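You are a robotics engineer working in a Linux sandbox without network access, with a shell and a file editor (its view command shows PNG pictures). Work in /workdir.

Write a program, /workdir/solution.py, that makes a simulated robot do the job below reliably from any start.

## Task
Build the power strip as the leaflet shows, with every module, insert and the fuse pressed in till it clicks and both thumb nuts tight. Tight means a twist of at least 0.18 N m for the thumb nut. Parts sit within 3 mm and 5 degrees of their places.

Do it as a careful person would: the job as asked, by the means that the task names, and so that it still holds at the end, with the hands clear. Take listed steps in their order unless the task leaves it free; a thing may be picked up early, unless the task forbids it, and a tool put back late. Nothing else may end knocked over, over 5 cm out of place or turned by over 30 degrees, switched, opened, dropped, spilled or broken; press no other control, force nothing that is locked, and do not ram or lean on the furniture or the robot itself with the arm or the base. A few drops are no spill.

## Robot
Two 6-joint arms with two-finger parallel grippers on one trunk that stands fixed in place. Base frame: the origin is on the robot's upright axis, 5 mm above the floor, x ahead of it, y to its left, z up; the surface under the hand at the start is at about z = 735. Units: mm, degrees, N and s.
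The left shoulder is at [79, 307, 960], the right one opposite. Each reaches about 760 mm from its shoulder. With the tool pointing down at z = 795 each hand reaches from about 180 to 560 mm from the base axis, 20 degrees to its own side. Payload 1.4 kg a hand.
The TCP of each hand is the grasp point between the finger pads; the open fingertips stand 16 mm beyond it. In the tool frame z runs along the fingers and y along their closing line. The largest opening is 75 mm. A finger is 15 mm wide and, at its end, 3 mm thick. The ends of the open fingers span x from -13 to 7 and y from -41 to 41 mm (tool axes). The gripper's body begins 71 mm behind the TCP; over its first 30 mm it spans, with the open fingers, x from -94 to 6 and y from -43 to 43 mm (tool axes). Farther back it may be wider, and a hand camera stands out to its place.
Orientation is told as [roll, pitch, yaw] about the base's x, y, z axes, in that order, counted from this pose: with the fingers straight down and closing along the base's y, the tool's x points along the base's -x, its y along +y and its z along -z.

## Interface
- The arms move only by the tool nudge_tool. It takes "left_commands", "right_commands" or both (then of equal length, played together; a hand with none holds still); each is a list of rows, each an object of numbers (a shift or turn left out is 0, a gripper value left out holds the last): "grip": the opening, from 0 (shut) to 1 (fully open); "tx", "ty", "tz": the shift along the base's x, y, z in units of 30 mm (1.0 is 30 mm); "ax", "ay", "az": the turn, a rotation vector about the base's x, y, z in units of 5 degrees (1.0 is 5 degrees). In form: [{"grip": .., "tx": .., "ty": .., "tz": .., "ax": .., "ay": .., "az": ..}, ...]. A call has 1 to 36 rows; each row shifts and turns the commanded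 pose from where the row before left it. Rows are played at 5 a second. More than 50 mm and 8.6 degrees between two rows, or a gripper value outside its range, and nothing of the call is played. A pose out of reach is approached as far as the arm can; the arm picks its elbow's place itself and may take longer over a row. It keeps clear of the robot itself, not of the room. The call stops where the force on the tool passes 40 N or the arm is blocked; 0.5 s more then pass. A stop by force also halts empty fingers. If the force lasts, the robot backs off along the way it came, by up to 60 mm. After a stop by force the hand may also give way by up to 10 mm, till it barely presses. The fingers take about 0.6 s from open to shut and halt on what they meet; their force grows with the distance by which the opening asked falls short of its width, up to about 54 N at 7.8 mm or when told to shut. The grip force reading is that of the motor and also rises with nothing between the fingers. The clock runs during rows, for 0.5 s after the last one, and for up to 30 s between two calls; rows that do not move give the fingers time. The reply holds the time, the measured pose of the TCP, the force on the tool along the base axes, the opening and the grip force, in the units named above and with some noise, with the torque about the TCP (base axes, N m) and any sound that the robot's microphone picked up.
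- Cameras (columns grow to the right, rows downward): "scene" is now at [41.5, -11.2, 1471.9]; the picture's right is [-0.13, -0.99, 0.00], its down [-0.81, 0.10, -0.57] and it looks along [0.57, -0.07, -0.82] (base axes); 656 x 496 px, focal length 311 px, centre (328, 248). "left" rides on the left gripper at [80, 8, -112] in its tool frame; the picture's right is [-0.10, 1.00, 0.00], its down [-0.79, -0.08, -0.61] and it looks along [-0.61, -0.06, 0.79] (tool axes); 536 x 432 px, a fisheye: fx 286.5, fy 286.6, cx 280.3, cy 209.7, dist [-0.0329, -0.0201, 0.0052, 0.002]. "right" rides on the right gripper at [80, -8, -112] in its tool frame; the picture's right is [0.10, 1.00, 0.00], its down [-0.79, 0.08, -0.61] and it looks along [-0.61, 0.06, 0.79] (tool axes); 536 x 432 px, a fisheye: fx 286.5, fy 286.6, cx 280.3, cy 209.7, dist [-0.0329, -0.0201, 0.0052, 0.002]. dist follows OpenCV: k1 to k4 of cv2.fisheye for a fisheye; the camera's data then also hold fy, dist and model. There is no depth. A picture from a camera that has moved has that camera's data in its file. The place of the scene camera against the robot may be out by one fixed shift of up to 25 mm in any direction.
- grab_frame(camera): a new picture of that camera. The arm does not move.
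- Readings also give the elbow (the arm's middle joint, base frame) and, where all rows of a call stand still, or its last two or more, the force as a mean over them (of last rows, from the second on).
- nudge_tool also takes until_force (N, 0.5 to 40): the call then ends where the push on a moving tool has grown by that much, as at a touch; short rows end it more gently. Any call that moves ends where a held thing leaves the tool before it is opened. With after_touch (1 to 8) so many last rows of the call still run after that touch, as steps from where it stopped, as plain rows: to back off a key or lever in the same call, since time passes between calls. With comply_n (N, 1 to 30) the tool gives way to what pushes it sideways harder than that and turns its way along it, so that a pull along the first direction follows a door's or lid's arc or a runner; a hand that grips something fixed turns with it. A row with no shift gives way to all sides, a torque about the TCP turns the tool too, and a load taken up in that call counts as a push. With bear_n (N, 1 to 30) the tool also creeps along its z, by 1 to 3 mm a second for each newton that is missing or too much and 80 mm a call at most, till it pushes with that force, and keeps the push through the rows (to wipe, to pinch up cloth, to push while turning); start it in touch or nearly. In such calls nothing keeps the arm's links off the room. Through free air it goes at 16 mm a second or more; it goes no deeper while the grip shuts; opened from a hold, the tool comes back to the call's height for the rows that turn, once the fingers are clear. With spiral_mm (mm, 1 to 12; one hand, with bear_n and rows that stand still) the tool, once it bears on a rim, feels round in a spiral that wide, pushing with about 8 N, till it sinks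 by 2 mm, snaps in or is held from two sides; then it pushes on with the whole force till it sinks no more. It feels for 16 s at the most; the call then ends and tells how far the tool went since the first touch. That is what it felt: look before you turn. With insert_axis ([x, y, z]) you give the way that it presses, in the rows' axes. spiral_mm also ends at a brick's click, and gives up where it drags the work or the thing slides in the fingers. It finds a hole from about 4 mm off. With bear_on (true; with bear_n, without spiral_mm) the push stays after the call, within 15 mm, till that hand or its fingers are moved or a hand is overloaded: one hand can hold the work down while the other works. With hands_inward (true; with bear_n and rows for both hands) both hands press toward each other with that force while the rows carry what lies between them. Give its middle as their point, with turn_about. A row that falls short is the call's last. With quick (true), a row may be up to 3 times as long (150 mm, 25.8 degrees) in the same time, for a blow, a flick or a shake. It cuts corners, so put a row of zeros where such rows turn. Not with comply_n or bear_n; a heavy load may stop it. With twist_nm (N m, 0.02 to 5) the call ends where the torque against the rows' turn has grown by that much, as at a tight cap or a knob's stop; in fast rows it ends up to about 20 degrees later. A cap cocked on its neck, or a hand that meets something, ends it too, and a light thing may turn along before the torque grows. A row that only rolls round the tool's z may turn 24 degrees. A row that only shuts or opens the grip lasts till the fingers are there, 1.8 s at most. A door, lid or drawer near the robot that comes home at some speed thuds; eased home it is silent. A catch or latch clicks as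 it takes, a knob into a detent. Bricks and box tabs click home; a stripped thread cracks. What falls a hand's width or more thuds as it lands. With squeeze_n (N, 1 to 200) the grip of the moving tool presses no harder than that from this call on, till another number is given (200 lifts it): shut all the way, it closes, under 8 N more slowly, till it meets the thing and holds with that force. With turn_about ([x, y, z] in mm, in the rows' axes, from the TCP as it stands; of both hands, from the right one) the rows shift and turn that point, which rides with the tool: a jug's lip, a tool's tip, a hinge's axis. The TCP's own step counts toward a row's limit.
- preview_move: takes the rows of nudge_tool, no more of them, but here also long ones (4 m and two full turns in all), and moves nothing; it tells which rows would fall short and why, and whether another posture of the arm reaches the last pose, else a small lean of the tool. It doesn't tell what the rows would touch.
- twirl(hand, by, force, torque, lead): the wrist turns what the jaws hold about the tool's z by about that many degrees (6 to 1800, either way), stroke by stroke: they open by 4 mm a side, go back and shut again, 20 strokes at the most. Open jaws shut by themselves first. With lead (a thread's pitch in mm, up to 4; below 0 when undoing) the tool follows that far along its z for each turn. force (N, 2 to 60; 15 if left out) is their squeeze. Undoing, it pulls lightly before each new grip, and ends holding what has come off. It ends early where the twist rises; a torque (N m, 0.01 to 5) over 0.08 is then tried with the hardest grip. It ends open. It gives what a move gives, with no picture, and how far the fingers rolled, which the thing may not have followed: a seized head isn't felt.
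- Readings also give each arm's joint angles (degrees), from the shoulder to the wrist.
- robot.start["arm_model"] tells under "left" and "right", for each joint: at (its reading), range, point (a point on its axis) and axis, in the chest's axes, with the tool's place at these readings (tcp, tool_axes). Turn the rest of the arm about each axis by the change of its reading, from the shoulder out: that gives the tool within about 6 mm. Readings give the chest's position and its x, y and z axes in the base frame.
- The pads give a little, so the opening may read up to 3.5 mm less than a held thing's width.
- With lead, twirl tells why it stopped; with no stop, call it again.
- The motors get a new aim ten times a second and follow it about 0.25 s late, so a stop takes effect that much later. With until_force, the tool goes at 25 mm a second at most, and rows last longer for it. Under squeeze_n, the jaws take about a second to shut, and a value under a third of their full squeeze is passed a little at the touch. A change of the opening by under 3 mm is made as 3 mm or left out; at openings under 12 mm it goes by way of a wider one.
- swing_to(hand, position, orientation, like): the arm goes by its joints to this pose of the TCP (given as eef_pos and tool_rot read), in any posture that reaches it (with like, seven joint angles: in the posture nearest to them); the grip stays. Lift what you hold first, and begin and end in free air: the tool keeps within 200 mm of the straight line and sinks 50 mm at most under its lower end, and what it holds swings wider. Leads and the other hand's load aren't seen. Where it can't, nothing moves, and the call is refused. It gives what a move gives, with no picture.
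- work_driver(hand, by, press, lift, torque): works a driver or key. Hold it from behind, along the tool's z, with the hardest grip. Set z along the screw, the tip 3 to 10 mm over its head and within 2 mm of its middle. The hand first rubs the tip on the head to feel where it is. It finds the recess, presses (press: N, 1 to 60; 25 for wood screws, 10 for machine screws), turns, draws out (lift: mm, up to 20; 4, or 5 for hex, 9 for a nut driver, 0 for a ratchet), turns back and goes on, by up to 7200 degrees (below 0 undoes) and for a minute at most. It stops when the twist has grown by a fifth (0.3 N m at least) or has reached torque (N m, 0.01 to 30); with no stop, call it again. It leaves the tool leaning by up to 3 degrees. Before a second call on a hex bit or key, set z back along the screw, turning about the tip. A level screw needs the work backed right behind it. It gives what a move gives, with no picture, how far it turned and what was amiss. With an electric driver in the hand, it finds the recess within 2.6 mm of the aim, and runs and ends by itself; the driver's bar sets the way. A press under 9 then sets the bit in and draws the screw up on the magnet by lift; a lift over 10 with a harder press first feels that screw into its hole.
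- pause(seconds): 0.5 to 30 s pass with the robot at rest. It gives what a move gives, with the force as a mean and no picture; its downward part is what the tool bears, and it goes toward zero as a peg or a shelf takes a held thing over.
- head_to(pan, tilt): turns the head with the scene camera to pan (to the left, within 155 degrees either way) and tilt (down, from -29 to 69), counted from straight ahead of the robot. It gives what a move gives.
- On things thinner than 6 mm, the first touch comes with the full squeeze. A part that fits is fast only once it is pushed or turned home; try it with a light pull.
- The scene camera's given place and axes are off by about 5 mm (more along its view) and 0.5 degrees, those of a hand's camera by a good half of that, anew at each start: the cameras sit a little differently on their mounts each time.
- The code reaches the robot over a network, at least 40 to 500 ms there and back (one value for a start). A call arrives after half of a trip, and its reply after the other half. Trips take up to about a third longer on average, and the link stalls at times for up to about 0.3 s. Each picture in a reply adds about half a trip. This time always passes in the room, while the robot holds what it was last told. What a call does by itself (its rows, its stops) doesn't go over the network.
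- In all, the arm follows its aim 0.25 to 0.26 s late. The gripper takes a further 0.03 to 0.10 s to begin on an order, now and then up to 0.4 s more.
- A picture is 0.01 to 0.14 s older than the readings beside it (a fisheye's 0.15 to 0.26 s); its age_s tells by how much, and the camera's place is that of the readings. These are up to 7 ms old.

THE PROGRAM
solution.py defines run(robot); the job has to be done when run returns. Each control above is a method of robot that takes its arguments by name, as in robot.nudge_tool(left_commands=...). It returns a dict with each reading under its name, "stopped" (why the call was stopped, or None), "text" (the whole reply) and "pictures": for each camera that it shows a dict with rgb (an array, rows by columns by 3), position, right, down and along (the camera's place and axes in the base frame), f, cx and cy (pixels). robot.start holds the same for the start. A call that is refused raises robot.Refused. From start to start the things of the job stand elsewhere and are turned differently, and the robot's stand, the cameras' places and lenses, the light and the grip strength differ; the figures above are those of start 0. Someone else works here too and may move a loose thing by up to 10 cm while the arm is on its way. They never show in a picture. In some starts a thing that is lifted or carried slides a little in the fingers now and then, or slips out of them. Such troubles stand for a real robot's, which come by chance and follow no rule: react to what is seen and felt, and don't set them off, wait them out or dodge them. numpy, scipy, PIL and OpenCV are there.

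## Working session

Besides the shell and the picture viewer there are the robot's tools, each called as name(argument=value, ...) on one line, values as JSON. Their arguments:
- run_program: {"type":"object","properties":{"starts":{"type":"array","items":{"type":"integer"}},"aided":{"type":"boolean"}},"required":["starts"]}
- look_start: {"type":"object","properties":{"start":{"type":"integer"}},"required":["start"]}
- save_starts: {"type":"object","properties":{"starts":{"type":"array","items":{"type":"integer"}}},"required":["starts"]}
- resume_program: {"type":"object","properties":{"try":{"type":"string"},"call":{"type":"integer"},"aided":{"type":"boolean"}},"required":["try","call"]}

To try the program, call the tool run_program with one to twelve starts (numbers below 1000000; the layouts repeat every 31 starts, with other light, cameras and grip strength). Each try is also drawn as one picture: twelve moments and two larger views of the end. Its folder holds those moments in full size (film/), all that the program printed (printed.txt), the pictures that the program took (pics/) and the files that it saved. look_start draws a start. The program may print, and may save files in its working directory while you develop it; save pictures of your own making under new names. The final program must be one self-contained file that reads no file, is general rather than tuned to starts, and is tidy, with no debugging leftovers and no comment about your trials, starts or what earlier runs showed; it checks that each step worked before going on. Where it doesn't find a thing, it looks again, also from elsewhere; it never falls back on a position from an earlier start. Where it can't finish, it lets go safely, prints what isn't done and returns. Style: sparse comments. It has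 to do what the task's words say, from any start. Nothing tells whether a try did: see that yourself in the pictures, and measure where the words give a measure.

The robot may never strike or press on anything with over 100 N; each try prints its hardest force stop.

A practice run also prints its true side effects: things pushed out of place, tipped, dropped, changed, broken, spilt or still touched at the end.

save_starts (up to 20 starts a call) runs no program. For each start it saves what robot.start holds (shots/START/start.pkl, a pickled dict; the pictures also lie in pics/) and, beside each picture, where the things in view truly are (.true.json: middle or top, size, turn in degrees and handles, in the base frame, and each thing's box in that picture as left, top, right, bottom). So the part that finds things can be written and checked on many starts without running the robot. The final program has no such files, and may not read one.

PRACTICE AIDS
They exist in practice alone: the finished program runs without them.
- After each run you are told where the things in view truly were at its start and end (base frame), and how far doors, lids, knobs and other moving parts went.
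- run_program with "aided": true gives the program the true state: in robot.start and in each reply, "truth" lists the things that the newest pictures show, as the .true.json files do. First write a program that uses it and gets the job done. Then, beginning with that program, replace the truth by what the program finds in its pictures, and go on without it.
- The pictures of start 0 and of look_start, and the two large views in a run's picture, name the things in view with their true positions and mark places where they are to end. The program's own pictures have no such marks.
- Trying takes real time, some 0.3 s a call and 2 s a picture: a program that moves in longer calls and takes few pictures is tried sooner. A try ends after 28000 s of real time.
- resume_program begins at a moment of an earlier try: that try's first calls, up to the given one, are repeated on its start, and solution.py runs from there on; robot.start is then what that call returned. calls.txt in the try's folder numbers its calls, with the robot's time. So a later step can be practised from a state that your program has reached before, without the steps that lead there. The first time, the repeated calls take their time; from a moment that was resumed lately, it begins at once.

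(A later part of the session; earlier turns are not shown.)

```bash
cd /workdir && cat src/d_vision.py src/e_arm.py
```

```text
# ---------------------------------------------------------------- vision

OPPONENT = np.array([[0.33, 0.34, 0.33], [0.6, -0.6, 0.0], [0.3, 0.3, -0.6]], np.float32)


def sample(image, uv):
    flat = np.nan_to_num(uv.reshape(-1, 2), nan=-9).astype(np.float32)
    padded = np.resize(flat, (len(flat) // 1024 + 1, 1024, 2))
    out = cv2.remap(image, padded, None, cv2.INTER_LINEAR, borderMode=cv2.BORDER_REPLICATE)
    return out.reshape((-1,) + image.shape[2:])[:len(flat)].reshape(uv.shape[:-1] + image.shape[2:])


class View:
    """A picture with its lens, the camera's pose and the bodies known to stand in the way."""

    def __init__(self, picture, arm=None):
        self.rgb = np.asarray(picture["rgb"], np.float32)
        self.focal = np.array([picture["f"], picture.get("fy", picture["f"])])
        self.centre = np.array([picture["cx"], picture["cy"]]) - 0.5
        self.dist = picture.get("dist")
        self.arm, self.screens = arm, []
        self.pose = self.given = self.given_pose(picture)
        self.tones = cv2.GaussianBlur(self.rgb @ OPPONENT.T, (0, 0), 0.7)

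    @staticmethod
    def given_pose(picture):
        pose = shift(picture["position"])
        pose[:3, :3] = Rotation.from_matrix(np.c_[picture["right"], picture["down"], picture["along"]]).as_matrix()
        return pose

    @property
    def eye(self):
        return self.pose[:3, 3]

    def bend(self, theta):
        return 1 + np.polyval(np.r_[self.dist[::-1], 0], theta * theta)

    def project(self, points):
        p = apply(inv(self.pose), points)
        if self.dist is None:
            return p[..., :2] / np.maximum(p[..., 2:], 1) * self.focal + self.centre
        r = np.hypot(p[..., 0], p[..., 1]) + 1e-9
        theta = np.minimum(np.arctan2(r, p[..., 2]), 1.5)
        return p[..., :2] * (theta * self.bend(theta) / r)[..., None] * self.focal + self.centre

    def rays(self, uv):
        p = (np.asarray(uv, float) - self.centre) / self.focal
        r = norm(p, axis=-1, keepdims=True) + 1e-9
        theta = np.arctan(r)
        for _ in range(0 if self.dist is None else 6):
            theta = r / self.bend(theta)
        return np.concatenate([p / r * np.sin(theta), np.cos(theta)], -1) @ self.pose[:3, :3].T

    def on_plane(self, uv, z):
        rays = self.rays(uv)
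        return self.eye + rays * (z - self.eye[2]) / np.minimum(rays[..., 2:], -1e-3)

    def shows(self, uv, border=5):
        inside = ((uv > border) & (uv < np.array(self.rgb.shape[1::-1]) - 1 - border)).all(-1)
        if self.dist is not None:
            inside &= norm((uv - self.centre) / self.focal, axis=-1) < 0.99 - border / self.focal[0]
        return inside


class Outline:
    """The edges of a body that a view should show, with the step of colour expected across each."""

    def __init__(self, view, body, others=(), pitch=3.0):
        lo, hi = body.bounds()
        nearest = np.clip(apply(inv(body.pose), view.eye), lo, hi)
        distance = norm(apply(body.pose, nearest) - view.eye) + 15
        spacing = pitch * distance / view.focal[0]
        points, tangents = body.edges(view.eye, spacing)
        uv, across = self.lay(view, body.pose, points, tangents)
        apart = norm(view.project(apply(body.pose, points + spacing * tangents)) - uv, axis=1) / pitch
        keep = view.shows(uv) & (np.diff(np.cumsum(np.minimum(1.3 * apart, 1)) // 1, prepend=0) > 0)
        points, tangents, uv, across = points[keep], tangents[keep], uv[keep], across[keep]
        reach = norm(apply(body.pose, points) - view.eye, axis=1)
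        steps = np.array([0, -0.4, 0.4, -2.0, 2.0, -5.0, 5.0])
        rays = view.rays(uv + steps[:, None, None] * across).reshape(-1, 3)
        depth, normal, paint, owner = (a.reshape((7, len(uv)) + a.shape[1:])
                                       for a in cast([body, *others, *view.screens], view.eye, rays))
        depth = np.minimum(depth, 1e4)
        tone = PAINT_RGB[paint] * (0.8 + 0.2 * normal[..., 2:]) @ OPPONENT.T

        def differ(i, j):
            return (paint[i] != paint[j]) | ((normal[i] * normal[j]).sum(1) < 0.7)

        step, wide = tone[2] - tone[1], tone[4] - tone[3]
        strong = np.minimum(norm(wide, axis=1), norm(step, axis=1)) > 0.165 * (tone[1] + tone[2])[:, 0]
        shaded = (paint[1] == paint[2]) & (paint[1] != METAL) & (np.abs(normal[1, :, 2] - normal[2, :, 2]) > 0.7)
        shaded &= reach > 210    # nearer things lie in the hand's shadow
        cliff = np.abs(depth[1] - depth[2]) > 0.08 * reach
        keep = (depth[0] > reach - 0.6) & (differ(1, 2) | cliff) & ~((paint == FINGER) & (owner > 0)).any(0)
        keep &= norm(tone[3] - tone[1], axis=1) + norm(tone[4] - tone[2], axis=1) < 0.7 * norm(step, axis=1) + 8
        keep &= strong | ~(differ(1, 3) | differ(2, 4))
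        self.points, self.tangents = points[keep], tangents[keep]
        self.expected = (unit(step) * (strong | shaded)[:, None])[keep]
        self.faintest = np.where(strong, 2.0, 1.0)[keep]
        self.weight = np.where(strong, 1.0, 0.45)[keep]
        self.slack = np.hypot(0.8, 0.45 * view.focal[0] / reach)[keep]

    @staticmethod
    def lay(view, pose, points, tangents):
        uv = view.project(apply(pose, points))
        along = unit(view.project(apply(pose, points + 0.2 * tangents)) - uv)
        return uv, along[..., ::-1] * [1, -1]

    def profile(self, view, uv, across, steps):
        """Edge strength (about 1 is the faintest that counts) at so many pixels beside each point."""
        spots = uv[:, None] + steps[:, None] * across[:, None]
        along, d = across[:, None, ::-1] * [1.2, -1.2], 0.7 * across[:, None]
        before, after = (sum(sample(view.tones, spots + k * along + s * d) for k in (-1, 0, 1)) / 3 for s in (-1, 1))
        strength = norm(after - before, axis=-1)
        agreement = ((after - before) * self.expected[:, None]).sum(-1)
        known = self.expected.any(1)[:, None]
        strength = np.where(known, np.clip(2 * agreement, 0, strength), strength)
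        level = (after + before)[..., 0].mean(1, keepdims=True) / 2
        return strength / ((1.2 + 0.008 * level) * self.faintest[:, None])

    def match(self, view, pose, radius):
        """For each point: its place and normal in the picture, how far off the edge is, and how clear."""
        uv, across = self.lay(view, pose, self.points, self.tangents)
        steps = np.arange(-radius - 0.5, radius + 0.51, 0.5)
        s = self.profile(view, uv, across, steps)
        a, b, c = s[:, :-2], s[:, 1:-1], s[:, 2:]
        merit = np.where((b >= a) & (b > c), b / (b + 3), 0) * np.exp(-0.6 * (steps[1:-1] / radius) ** 2)
        i, j = np.arange(len(uv)), merit.argmax(1)
        a, b, c = a[i, j], b[i, j], c[i, j]
        gap = steps[j + 1] + 0.25 * (a - c) / np.minimum(a - 2 * b + c, -1e-6)
        clear = np.where(merit[i, j] > 0, np.clip(b - 0.6, 0, 1.2) / 1.2, 0)
        return uv, across, np.where(clear > 0, gap, 0), clear


@dataclass
class Fit:
    pose: np.ndarray
    expected: float = 0.0       # how many edge points should show
    count: float = 0.0          # how many were found
    info: np.ndarray = None     # inverse covariance of a step of the pose, from the picture alone
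    good: bool = False

    @property
    def share(self):
        return self.count / max(self.expected, 12)

    @property
    def merit(self):
        return self.count - 0.7 * (self.expected - self.count)


def stiffness(sigmas, axes=None):
    """Inverse covariance of a step, from deviations along and about the given axes."""
    B = np.kron(np.eye(2), np.eye(3) if axes is None else axes[:3, :3])
    return B @ np.diag(1 / np.square(np.asarray(sigmas, float))) @ B.T


def refine(view, body, prior, others=(), radii=(5, 3, 2), anchor=None):
    """Moves a body until its edges lie on those of the picture; the prior ties it to the anchor pose."""
    pose, anchor = body.pose, body.pose if anchor is None else anchor
    fit = Fit(pose)
    for radius in radii:
        outline = Outline(view, body.at(pose), others)
        if len(outline.points) < 6:
            return Fit(pose)
        trust = min(1.0, 30 / outline.weight.sum())
        for _ in range(2):
            uv, across, gap, clear = outline.match(view, pose, radius)
            goal = uv + across * gap[:, None]
            for tolerance in (0.5 * radius, 0.3 * radius, 0.2 * radius):
                world = apply(pose, outline.points)
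                here = view.project(world)
                miss = ((goal - here) * across).sum(1)
                pull = np.stack([((view.project(world + 0.1 * e) - here) * across).sum(1) * 10 for e in np.eye(3)], 1)
                J = np.c_[pull, np.radians(np.cross(world - pose[:3, 3], pull))]
                w = trust * outline.weight * clear / (1 + (miss / tolerance) ** 2) ** 2
                info = J.T @ (J * w[:, None])
                pose = moved(pose, np.linalg.solve(info + prior, J.T @ (w * miss) + prior @ offset(pose, anchor)))
        fit = Fit(pose, outline.weight.sum(), outline.weight @ (clear * (np.abs(miss) < outline.slack)), info)
    return fit


def sweep(view, body, span, others=(), heights=(0,), turns=(0,), grain=2.2):
    """Slides a body over a square of places, in steps of so many pixels; gives the best pose and its score."""
    outline = Outline(view, body, others, pitch=4.0)
    if len(outline.points) < 8:
        return body.pose, 0.0
    pick = np.linspace(0, len(outline.points) - 1, min(len(outline.points), 120)).astype(int)
    expected, weight, known = outline.expected[pick], outline.weight[pick], outline.expected[pick].any(1)
    middle = np.median(apply(body.pose, outline.points[pick]), axis=0)
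    step = max(grain * norm(middle - view.eye) / view.focal[0], span / 14)
    line = np.arange(-int(span / step), int(span / step) + 1) * step
    shifts = np.array([(x, y, z) for x in line for y in line for z in heights], np.float32)
    reach = 0.8 * step * view.focal[0] / norm(middle - view.eye)
    best = body.pose, 0.0
    for a in turns:
        pose = moved(body.pose, np.array([0, 0, 0, 0, 0, a]), middle)
        _, across = outline.lay(view, pose, outline.points[pick], outline.tangents[pick])
        uv = view.project(apply(pose, outline.points[pick]) + shifts[:, None])
        before, after = sample(view.tones, uv - reach * across), sample(view.tones, uv + reach * across)
        strength = norm(after - before, axis=-1)
        strength = np.where(known, np.clip(2 * ((after - before) * expected).sum(-1), 0, strength), strength)
        strength /= (3 + 0.012 * (after + before)[..., 0]) * outline.faintest[pick] ** 1.6
        score = (strength ** 2 / (1 + strength ** 2) * view.shows(uv, 3)) @ weight / weight.sum()
        if score.max() > best[1]:
            best = shift(shifts[score.argmax()]) @ pose, score.max()
    return best


def locate(view, body, spread, others):
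    """The best fit of a body whose pose is known with this covariance."""
    outline = Outline(view, body, others)
    if outline.weight.sum() < 8:
        return Fit(body.pose)
    middle = np.median(apply(body.pose, outline.points), axis=0)
    lever = carried(np.eye(6), body.pose[:3, 3], middle)
    doubt = np.sqrt(np.diag(lever @ spread @ lever.T))
    pixels = doubt[:3].max() * view.focal[0] / norm(middle - view.eye)

    def from_(start, radii):
        return refine(view, body.at(start), np.linalg.inv(spread), others, radii, body.pose)

    fits = [from_(body.pose, (5, 3, 2) if pixels > 1.2 else (3, 2))]
    if pixels > 2.5 and fits[0].share < 0.9:
        heights, turns = (np.array([0, -1.5, 1.5])[:1 + 2 * (d > small)] * d for d, small in ((doubt[2], 4), (doubt[5], 1)))
        fits.append(from_(sweep(view, body, 3 * doubt[:3].max(), others, heights, turns)[0], (7, 5, 3, 2)))
        for hop in np.random.default_rng(0).multivariate_normal(np.zeros(6), spread, 2 + 4 * (pixels > 6)):
            best = max(fits, key=lambda fit: fit.merit)
            fits.append(from_(moved(best.pose, hop * min(3 / pixels, 0.7)), (7, 4, 3, 2)))
    return max(fits, key=lambda fit: fit.merit)


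# ---------------------------------------------------------------- arms

LINKS = [((0, 0, 0), 2), ((20, 0, 0), 1), ((0, 0, 264), 1), ((-60, 0, 245), 1), ((0, 0, 74), 0), ((0, 0, 0), 2)]
TCP = np.array([44, 0, 166.4])
LOWEST, HIGHEST = np.array([-125, -75, 22, -88, -87, -117]), np.array([125, 110, 174, 88, 87, 117])
SPRING = np.radians([80, 80, 80, 10, 10, 10])   # N m per degree between a joint and its aim
MASSES = [(1.5, (0, 0, 130)), (1.0, (-50, 0, 120)), (0.45, (0, 0, 55)), (0.35, (0, 0, 5)), (0.6, (5, 0, 70))]
DOWN = np.diag([-1.0, 1, -1, 1])
OPEN = 75.0


def shoulder(side):
    return np.array([60.0, 300 * side, 960])


def frames(side, q):
    """The frames of the base, the six links and the tool."""
    chain = [shift(shoulder(side))]
    for (link, axis), a in zip(LINKS, np.transpose(q)):
        chain.append(chain[-1] @ shift(link) @ turn(axis, a))
    return chain + [chain[-1] @ shift(TCP)]


def room_of(q):
    """By how many degrees joint angles keep off the joints' ends."""
    return np.minimum(q - LOWEST, HIGHEST - q).min(-1)


def inverse(side, T):
    """Joint angles for one tool pose or many."""
    R = T[..., :3, :3]
    w = T[..., :3, 3] - R @ TCP - shoulder(side)
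    swing = np.arctan2(w[..., 1], w[..., 0])
    c, s = np.cos(swing)[..., None], np.sin(swing)[..., None]
    out, left = c * R[..., 0, :] + s * R[..., 1, :], c * R[..., 1, :] - s * R[..., 0, :]
    pitch = np.arctan2(out[..., 2], R[..., 2, 2]) % (2 * np.pi)
    r, z = np.hypot(w[..., 0], w[..., 1]) - 20 - 74 * np.sin(pitch), w[..., 2] - 74 * np.cos(pitch)
    upper, fore = 264, np.hypot(60, 245)
    cosine = (r * r + z * z - upper ** 2 - fore ** 2) / (2 * upper * fore)
    bend = np.arccos(np.clip(cosine, -1, 1))
    lift = np.arctan2(r, z) - np.arctan2(fore * np.sin(bend), upper + fore * np.cos(bend))
    elbow = bend + np.arctan2(60, 245)
    return np.degrees(np.stack([swing, lift, elbow, pitch - lift - elbow, np.arcsin(np.clip(-left[..., 2], -1, 1)),
                                np.arctan2(left[..., 0], left[..., 1])], -1))


def jacobian(side, q, point):
    """The step of a point, given in the tool frame, for one degree of each joint."""
    chain = frames(side, q)
    point = chain[-1][..., :3, :] @ np.r_[point, 1]
    columns = [(np.radians(np.cross(frame[..., :3, axis], point - frame[..., :3, 3])), frame[..., :3, axis])
               for frame, (_, axis) in zip(chain[1:], LINKS)]
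    return np.stack([np.concatenate(column, -1) for column in columns], -1)


def strain(side, q, point, force, torque=(0, 0, 0)):
    """How far the joints' aims have to lie beyond q to exert a force and a torque at a point of the tool."""
    return np.r_[np.degrees(force) / 1000, torque] @ jacobian(side, q, point) / SPRING


def weight(side, q):
    """The torque of gravity on each joint."""
    chain = frames(side, q)[1:]
    spots = [(mass, frame[..., :3, :] @ np.r_[spot, 1]) for (mass, spot), frame in zip(MASSES, chain[1:])]
    levers = [sum(mass * (spot - frame[..., :3, 3]) for mass, spot in spots[max(i - 1, 0):]) for i, frame in enumerate(chain)]
    return np.stack([np.cross(lever, frame[..., :3, axis])[..., 2] for lever, frame, (_, axis) in zip(levers, chain, LINKS)], -1) / 102


def drag(side, q):
    """The degrees by which friction keeps each joint behind its aim."""
    return np.array([0.27, 0.2, 0.2, 0.37, 0.42, 0.43]) + np.repeat([0.075, 0.3], 3) * np.abs(weight(side, q))


def line(A, B, stride):
    """Poses from A (left out) to B, about so many millimetres apart."""
    step = offset(A, B)
    n = int(np.ceil(max(norm(step[:3]), 4 * norm(step[3:]), 1e-3) / stride))
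    return [moved(A, step * (i + 1) / n) for i in range(n)]


class Trouble(Exception):
    """Something has failed that another attempt may put right."""


class Arm:
    """Moves one arm in terms of its own readings, making up for the friction in its joints."""

    def __init__(self, robot, name):
        self.robot, self.name, self.side = robot, name, 1 if name == "left" else -1
        self.read(robot.start)
        self.aim = self.q

    def read(self, reply):
        pose = shift(reply[self.name + "_eef_pos"])
        pose[:3, :3] = Rotation.from_euler("xyz", reply[self.name + "_tool_rot"], degrees=True).as_matrix()
        self.reply, self.pose = reply, pose @ DOWN
        self.q, self.gap = inverse(self.side, self.pose), reply[self.name + "_finger_gap"]
        self.heard, self.twist = str(reply.get("heard") or ""), reply[self.name + "_ft_torque"][2]

    def play(self, aims=(), gap=None, rest=0, **options):
        """Sends the joints' aims, one to a row."""
        rows = []
        for aim in np.clip(np.reshape(aims, (-1, 6)), LOWEST, HIGHEST):
            for n in itertools.count(1):
                poses = frames(self.side, np.linspace(self.aim, aim, n + 1))[-1]
                poses[:, :3, 3] = poses[:, :3, 3].round(1)   # the robot takes shifts in tenths of a millimetre
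                steps = np.array([offset(a, b) for a, b in zip(poses, poses[1:])])
                if norm(steps[:, :3], axis=1).max() < 48 and norm(steps[:, 3:], axis=1).max() < 8.4:
                    break
            rows += [dict(zip(("tx", "ty", "tz", "ax", "ay", "az"), map(float, step / [30, 30, 30, 5, 5, 5])))
                     for step in steps]
            self.aim = aim
        rows += [{} for _ in range(rest)]
        if gap is not None:
            rows[0]["grip"] = float(np.clip(gap / OPEN, 0, 1))
        for first in range(0, len(rows), 36):
            self.read(self.robot.nudge_tool(**{self.name + "_commands": rows[first:first + 36]}, **options))
            complaint = self.reply["stopped"] or [self.reply[key] for key in self.reply if "out of reach" in key]
            if complaint:
                self.reset_aim()
                raise Trouble(f"the {self.name} arm stopped short: {complaint}")

    def reset_aim(self):
        """After a stop the robot's aim is unknown; a swing to where the hand is makes it known again."""
        pose = {"position": self.reply[self.name + "_eef_pos"], "orientation": self.reply[self.name + "_tool_rot"]}
        self.aim = self.q
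        with contextlib.suppress(self.robot.Refused):
            self.read(self.robot.swing_to(hand=self.name, **pose))

    def follow(self, path, **options):
        """Goes along joint angles, of which the first are the present ones, with each aim ahead by its joint's drag."""
        self.play(path[1:] + drag(self.side, path[1:]) * np.tanh(25 * len(path) * np.diff(path, axis=0)), **options)

    def sink(self, depth):
        aim = frames(self.side, self.aim)[-1]
        self.play([inverse(self.side, pose) for pose in line(aim, raised(aim, -depth), 3)])

    def relax(self):
        self.play(np.linspace(self.aim, self.q, 4)[1:])
```

```bash
cd /workdir && cat src/f_belief.py src/g_find.py
```

```text
# ---------------------------------------------------------------- what is known, as one Kalman filter

# What sets an arm's true joint angles apart from its readings, each with its usual value and deviation.
FLAWS = {
    "zeros": (0, [2, 0.5, 0.5, 3.5, 2.2, 2]),
    "base": ([0, 0, 0, 0, -0.7, 0], [4, 3, 3.5, 0.3, 0.25, 0.5]),
    "cap": (8.6, [0.6]),    # the most by which the base's flaw shows in a joint
    "flex": ([0.04, 0.035, 0.03, 0.32, 0.45, 0.45], [0.02, 0.015, 0.015, 0.1, 0.12, 0.15]),     # degrees per N m
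    "play": ([0.17, 0.09, 0.09, 0.08, 0.12, 0.04], [0.03] * 6),
    "drift": (0, [0.45, 0.45, 0.45, 0.08, 0.08, 0.08]),
    "mount": (0, [2.5, 2.5, 2.5, 0.3, 0.3, 0.3]),
}
OFFSETTING = np.zeros((6, 6))   # the base's flaw tends to make up for the zeros
OFFSETTING[[0, 2, 1, 5, 5], [3, 3, 4, 4, 0]] = 3.6, -1, 1.3, 0.3, -1
SLIDE = np.array([2, 0.1, 2, 0.3, 4, 0.3])     # the ways in which a part can move between the fingers


@dataclass(eq=False)
class Part:
    kind: str
    local: np.ndarray = None    # pose on its carrier
    carrier: object = None      # an arm, another part, or None for the table
    slots: slice = None


class Belief:
    """Estimates the arms' flaws, the cameras' mounts, the table's height, the kit's scale and the parts' poses."""

    def __init__(self, start, arms):
        self.x, self.P, self.parts = np.zeros(0), np.zeros((0, 0)), []
        self.slots = {"table": self.add([10], 738), "scale": self.add([0.05], 1), "scene": self.add([14] * 3 + [0.5] * 3)}
        self.mounts, self.postures = {}, {arm: arm.q for arm in arms}
        for arm in arms:
            self.mounts[arm] = inv(arm.pose) @ View.given_pose(start["pictures"][arm.name])
            self.slots[arm] = {name: self.add(sigmas, usual) for name, (usual, sigmas) in FLAWS.items()}

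    def add(self, sigmas, values=0):
        first = len(self.x)
        self.x = np.r_[self.x, np.zeros(len(sigmas)) + values]
        self.P = block_diag(self.P, np.diag(np.square(sigmas)))
        return slice(first, len(self.x))

    @property
    def table(self):
        return self.x[self.slots["table"]][0]

    @property
    def scale(self):
        return self.x[self.slots["scale"]][0]

    def error(self, arm, q, ahead=0):
        """How far the true joint angles lie from readings, with the aims so far ahead; and the terms that make it up."""
        zeros, base, cap, flex, play = (self.x[slots] for slots in list(self.slots[arm].values())[:5])
        load = weight(arm.side, q) - SPRING * ahead
        slack = np.tanh(load / 0.15)
        J = jacobian(arm.side, q, np.zeros(3))
        J[..., :3, :] += np.radians(np.cross(J[..., 3:, :], (shoulder(arm.side) - frames(arm.side, q)[-1][..., :3, 3])[..., None], axis=-2))
        gain = np.linalg.inv(J)
        bend = gain @ (base + OFFSETTING @ zeros)
        share = np.minimum(1, cap / np.abs(bend).max(-1, keepdims=True))
        return zeros + share * bend + flex * load + play * slack, (gain, bend, share, load, slack)

    def tool(self, arm, q=None, ahead=0):
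        """A tool's true pose and its derivatives by the state: now, or at other readings."""
        q, ahead = (arm.q, arm.aim - arm.q) if q is None else (q, ahead)
        error, (gain, bend, share, load, slack) = self.error(arm, q, ahead)
        j = np.abs(bend).argmax()
        capped = (share < 1) * bend[:, None] / bend[j]
        gain = share * (gain - capped * gain[j])
        slots, J, joints = self.slots[arm], np.zeros((6, len(self.x))), jacobian(arm.side, q + error, np.zeros(3))
        for name, slope in zip(FLAWS, (np.eye(6) + gain @ OFFSETTING, gain, capped * np.sign(bend[j]), np.diag(load), np.diag(slack))):
            J[:, slots[name]] = joints @ slope
        J[:, slots["drift"]] = np.eye(6)
        return moved(frames(arm.side, q + error)[-1], self.x[slots["drift"]]), J

    def joints(self, arm, goal, ahead=0):
        """The readings at which the tool truly has this pose."""
        return self.readings(arm, inverse(arm.side, moved(goal, -self.x[self.slots[arm]["drift"]])), ahead)

    def readings(self, arm, true, ahead=0, rounds=6):
        q = true
        for _ in range(rounds):
            q = true - self.error(arm, np.clip(q, LOWEST, HIGHEST), ahead)[0]
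        return q

    def camera(self, view):
        if view.arm is None:
            J = np.zeros((6, len(self.x)))
            J[:, self.slots["scene"]] = np.eye(6)
            return moved(view.given, self.x[self.slots["scene"]]), J
        (tool, J), slots = self.tool(view.arm), self.slots[view.arm]["mount"]
        pose = tool @ moved(self.mounts[view.arm], self.x[slots])
        J = carried(J, tool[:3, 3], pose[:3, 3])
        J[:, slots] = np.kron(np.eye(2), tool[:3, :3])
        return pose, J

    def base(self, carrier):
        """A carrier's pose, its derivatives, and along which axes places on it grow with the kit's scale."""
        if isinstance(carrier, Arm):
            return *self.tool(carrier), np.zeros(3)
        if carrier is not None:
            return *self.place(carrier), np.ones(3)
        J = np.zeros((6, len(self.x)))
        J[2, self.slots["table"]] = 1
        return shift(0, 0, self.table), J, UP

    def place(self, part):
        base, J, grows = self.base(part.carrier)
        reach = part.local[:3, 3] * grows
        pose = base @ shift(reach * (self.scale - 1)) @ part.local
        J = carried(J, base[:3, 3], pose[:3, 3])
        J[:3, self.slots["scale"]] += (base[:3, :3] @ reach)[:, None]
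        if part.slots:
            J[:, part.slots] = np.kron(np.eye(2), base[:3, :3])
        return pose, J

    def pose(self, part):
        return self.place(part)[0]

    def body(self, part):
        solids = finger_solids(part.carrier.gap) if part.kind == "fingers" else SHAPES[part.kind]
        return Body(solids, self.pose(part), 1.0 if part.kind in UNSCALED else self.scale)

    def bodies(self, *without):
        return [self.body(part) for part in self.parts if part not in without]

    def put(self, part, carrier, pose, sigmas):
        """Starts a part's estimate afresh at a pose in the room; the doubts are along the carrier's axes."""
        if part.slots is None:
            part.slots = self.add(sigmas)
        if part not in self.parts:
            self.parts.append(part)
        base, _, grows = self.base(carrier)
        part.carrier, part.local = carrier, inv(base) @ pose
        part.local[:3, 3] /= 1 + grows * (self.scale - 1)
        self.P[part.slots], self.P[:, part.slots] = 0, 0
        self.loosen(part, sigmas)

    def loosen(self, part, sigmas):
        self.P[part.slots, part.slots] += np.diag(np.square(sigmas))

    def age(self, arm):
        """What the arm's model leaves unexplained changes as the arm moves on, most of all when it is stretched."""
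        slots, kept = self.slots[arm]["drift"], np.exp(-np.sqrt(np.abs(arm.q - self.postures[arm]).max() / 60))
        gain, bend = self.error(arm, arm.q)[1][:2]
        stretch = np.clip((np.abs(bend) + 5 * norm(gain[:, :3], axis=1)).max() / FLAWS["cap"][0] - 0.8, 0, 1)
        self.x[slots] *= kept
        self.P[slots] *= kept
        self.P[:, slots] *= kept
        self.P[slots, slots] += np.diag(FLAWS["drift"][1] + stretch * np.array([5, 5, 1.5, 0, 0, 0.4])) ** 2 * (1 - kept ** 2)
        self.postures[arm] = arm.q

    def orient(self, view):
        """Brings a view's pose up to date and gives its derivatives."""
        view.pose, J = self.camera(view)
        view.screens = [self.body(Part("fingers", np.eye(4), view.arm))] if view.arm else []
        return J

    def expect(self, view, part):
        """A part's body and the derivatives of where it seems to be in a view."""
        Jc, (pose, J) = self.orient(view), self.place(part)
        H = J - carried(Jc, view.eye, pose[:3, 3])
        if part.kind == "fingers":
            view.screens = []
        if part.kind not in UNSCALED:
            H[:3, self.slots["scale"]] -= (pose[:3, 3] - view.eye)[:, None] / self.scale
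        return self.body(part), H

    def measure(self, view, part, least):
        """Fits a part where it is expected and, if this share of its edges is there, learns from the fit."""
        body, H = self.expect(view, part)
        S = H @ self.P @ H.T + np.diag([0.05] * 3 + [0.02] * 3) ** 2
        riders = [each for each in self.parts if each.carrier is part]
        body.riders = [self.body(each) for each in riders]
        fit = locate(view, body, S, self.bodies(part, *riders))
        step = offset(body.pose, fit.pose)
        fit.good = fit.share >= least and step @ np.linalg.solve(S, step) < 40
        if fit.good:
            link = self.P @ H.T
            self.x += link @ np.linalg.solve(S, step)
            self.P -= link @ np.linalg.solve(np.eye(6) + fit.info @ S, fit.info) @ link.T
            self.P = (self.P + self.P.T) / 2
            for each in self.parts:
                each.local, self.x[each.slots] = moved(each.local, self.x[each.slots]), 0
        return fit

    def insist(self, view, part, least, doubts):
        """Measures a part; while it doesn't fit, adds more and more of these doubts, and asks more of the fit."""
        fit, before = self.measure(view, part, least), self.P.copy()
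        for factor in (1, 4):
            if not fit.good and fit.expected > (150 if part.kind == "channel" else 15):
                for slots, sigmas in doubts:
                    self.P[slots, slots] += np.diag(sigmas) ** 2 * factor ** 2
                fit = self.measure(view, part, least + 0.08)
        if not fit.good:
            self.P = before
        return fit

    def anchor(self, view, channel, least=0.66):
        """Learns from the channel, even if it has been shoved or the arm is far off."""
        doubts = [(self.slots[view.arm][name], factor * np.array(FLAWS[name][1]))
                  for name, factor in (("zeros", 0.05), ("base", 0.12), ("drift", 4))]
        return self.insist(view, channel, least, [*doubts, (channel.slots, [2, 2, 0, 0, 0, 0.7])])

    def verify(self, view, part):
        """Learns from a part, even if it has slid a little."""
        lying = [(part.slots, [3, 3, 0, 0, 0, 4]), (self.slots[view.arm]["drift"], [0.7, 0.7, 1.5, 0, 0, 0])]
        return self.insist(view, part, 0.62, [(part.slots, SLIDE)] if part.carrier is view.arm else lying)


# ---------------------------------------------------------------- finding things

# Ranges of hue, saturation and brightness, with the table as white of brightness 1.
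ANY_HUE = (-999, 999)
DARK = (ANY_HUE, (-1, 0.4), (-1, 0.56))
LOOKS = {
    "channel": DARK, "fuse module": DARK, "nut": DARK, "charger": (ANY_HUE, (-1, 0.3), (0.36, 0.76)),
    "white module": (ANY_HUE, (-1, 0.2), (1.09, 9)), "red module": ((-35, 20), (0.45, 2), (0.25, 9)),
    "data module": ((10, 75), (0.12, 0.55), (0.5, 9)), "end block": ((85, 180), (0.22, 2), (0.15, 9)),
    "blue insert": ((190, 250), (0.38, 2), (0.3, 9)), "yellow insert": ((30, 70), (0.55, 2), (0.45, 9)),
    "fuse": ((0, 40), (0.5, 2), (0.5, 9)),
}
CELL = 2.5
GRID = np.stack(np.meshgrid(np.arange(120, 900, CELL), np.arange(-750, 750, CELL), 0, indexing="ij"), -1)[:, :, 0]


def blur(image, sigma):
    return cv2.GaussianBlur(np.asarray(image, np.float32), (0, 0), sigma)


class Search:
    """Looks in one view for things that are not yet known."""

    def __init__(self, belief, view):
        self.belief, self.view = belief, view
        belief.orient(view)
        self.pixels = np.stack(np.meshgrid(*(np.arange(n) for n in view.rgb.shape[1::-1])), -1)
        spots, grey = view.on_plane(self.pixels, belief.table), view.tones[..., 0]
        usable = view.shows(self.pixels, 2) & ~self.covered(view.screens, 9)
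        near = usable & (norm(spots[..., :2] - [430, 0], axis=-1) < (700 if view.arm else 260))
        near = near if near.any() else usable
        low, high = np.percentile(grey[near], (50, 80))
        tint = blur(view.rgb, 0.7) / np.median(view.rgb[near & (grey >= low) & (grey <= high)], axis=0)
        self.rough = blur(np.hypot(*np.gradient(np.log(grey + 10))), 0.8)
        calm = self.rough < 2 * np.percentile(self.rough[near], 30)
        plain = (usable & calm & (np.ptp(tint, axis=-1) < 0.12) & (np.abs(tint[..., 1] - 0.95) < 0.33))[..., None]
        spread = 30 if view.arm else 12
        self.tint = tint * (blur(plain, spread)[..., None] + 0.01) / (blur(tint * plain, spread) + 0.01)
        self.hsv = cv2.cvtColor(self.tint.astype(np.float32), cv2.COLOR_RGB2HSV)
        self.usable, self.plain = usable, plain[..., 0]

    def covered(self, bodies, swell=3):
        """The pixels that show these bodies."""
        coarse = self.pixels[::2, ::2] + 0.5
        owner = cast(bodies, self.view.eye, self.view.rays(coarse).reshape(-1, 3))[3].reshape(coarse.shape[:2])
        mask = cv2.resize((owner >= 0).astype(np.uint8), self.pixels.shape[1::-1], interpolation=cv2.INTER_NEAREST)
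        return cv2.dilate(mask, np.ones((swell, swell), np.uint8)) > 0

    def flat(self, image, height):
        """An image laid onto the grid, so high above the table."""
        uv = self.view.project(GRID + (self.belief.table + height) * UP)
        return sample(np.asarray(image, np.float32), uv) * self.view.shows(uv, 1)

    def likeness(self, kind):
        """For each pixel, from 0 to 1, how well it suits a kind of part."""
        if kind == "cover":
            return np.clip(self.rough / np.median(self.rough[self.plain]) / 3 - 0.5, 0, 1) * (self.hsv[..., 1] < 0.2)
        low, high = np.array(LOOKS[kind], np.float32).T
        hsv = self.hsv.copy()
        hsv[..., 0] = (hsv[..., 0] + 60) % 360 - 60
        return np.clip(np.minimum(hsv - low, high - hsv) / [10, 0.08, 0.06] + 0.5, 0, 1).prod(-1)

    def leads(self, kind, most=5):
        """Likely places (x, y, yaw, score) for a kind of part, the best first."""
        self.belief.orient(self.view)
        length, width, height = extent(kind) * self.belief.scale
        long = length > 100
        image = self.flat(self.likeness(kind) * self.usable * ~self.covered(self.belief.bodies()), min(height, width) / 2 - 12 * long)
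        if long:
            u, v = np.mgrid[-90:91, -90:91] * CELL
            yaws, responses = np.arange(0, 180, 3), []
            for c, s in zip(np.cos(np.radians(yaws)), np.sin(np.radians(yaws))):
                outside = np.maximum(np.abs(c * u + s * v) - length / 2, np.abs(c * v - s * u) - width / 2 - 3)
                core, ring = (outside < 0) & (outside > -20), (outside > 4) & (outside < 16)
                responses.append(cv2.filter2D(image, -1, core / core.sum() - ring / ring.sum()))
            response, yaw = np.max(responses, 0), yaws[np.argmax(responses, 0)]
        else:
            radius = (length * width * height) ** (1 / 3) / 2 / CELL
            response = blur(image, 0.7 * radius) - blur(image, 1.4 * radius)
            yaw = 0 * response
        peaks = (response == ndimage.maximum_filter(response, int(width / CELL) + 4)) & (response > 0.07)
        found = np.c_[GRID[peaks][:, :2], yaw[peaks], response[peaks]]
        return found[np.argsort(-found[:, 3])[:most]]

    def best_fit(self, kind, poses, span, variants=(np.eye(4),)):
        """Tries a part at all these poses, each slid by up to span; gives the fit that explains most edges."""
        view, others = self.view, self.belief.bodies()
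        body = Body(SHAPES[kind], None, 1.0 if kind in UNSCALED else self.belief.scale)
        prior = stiffness([8, 8, 0.5, 0.3, 0.3, 15] if view.arm else [15, 15, 4, 0.2, 0.2, 5])
        swept = sorted((sweep(view, body.at(pose), span, others) for pose in poses), key=lambda found: -found[1])

        def best(starts, radii):
            fits = [refine(view, body.at(pose), prior, others, radii) for pose in starts]
            return max(fits, key=lambda fit: fit.merit)

        pose = best([pose for pose, _ in swept[:4]], (5, 3, 2)).pose
        middle = shift(apply(pose, np.mean(body.bounds(), axis=0)))
        return best([middle @ variant @ inv(middle) @ pose for variant in variants], (4, 2))

    def identify(self, kind, lead, ways):
        """The pose of a part that lies near a lead in one of these ways, if it is there."""
        long = extent(kind)[0] > 100
        poses = []
        for rest in ways:
            upright = abs(rest[2, 2]) > 0.9
            yaws = (-2, 0, 2) if long else (0,) if kind in ROUND and upright else range(0, 360 if kind == "fuse" else 180, 12)
            poses += [shift(*lead[:2], self.belief.table) @ turn(2, lead[2] + yaw) @ rest for yaw in yaws]
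        fit = self.best_fit(kind, poses, 22 if long else 5 + extent(kind)[1] / 4, turn(2, range(0, 360, 180 if long else 90)))
        fit.colour = self.colouring(kind, fit.pose)
        return fit

    def colouring(self, kind, pose):
        """How much more a part's colour shows inside its outline than just around it."""
        body = Body(SHAPES[kind][:1 if kind == "fuse" else None], pose, self.belief.scale)
        free, like = self.usable & ~self.covered(self.belief.bodies()), self.likeness(kind)
        inside = self.covered([body], 1)
        away = ndimage.distance_transform_edt(~inside)
        inner, outer = like[inside & free], like[(away > 2) & (away < 7) & free]
        return inner.sum() / (len(inner) + 1) - outer.sum() / (len(outer) + 1)

    def leaflet(self, channel):
        """The pose of the leaflet, which stands somewhere behind the channel."""
        yaw = wrap(bearing(channel[:3, 0]) + 90, 180) - 90
        poses = [shift(channel[:3, 3]) @ turn(2, yaw) @ shift(x, y, 0) @ turn(2, skew) @ turn(0, LEAFLET_LEAN)
                 for x in (-120, 0, 120) for y in (100, 220) for skew in range(-20, 21, 4)]
        return self.best_fit("leaflet", poses, 65)
```

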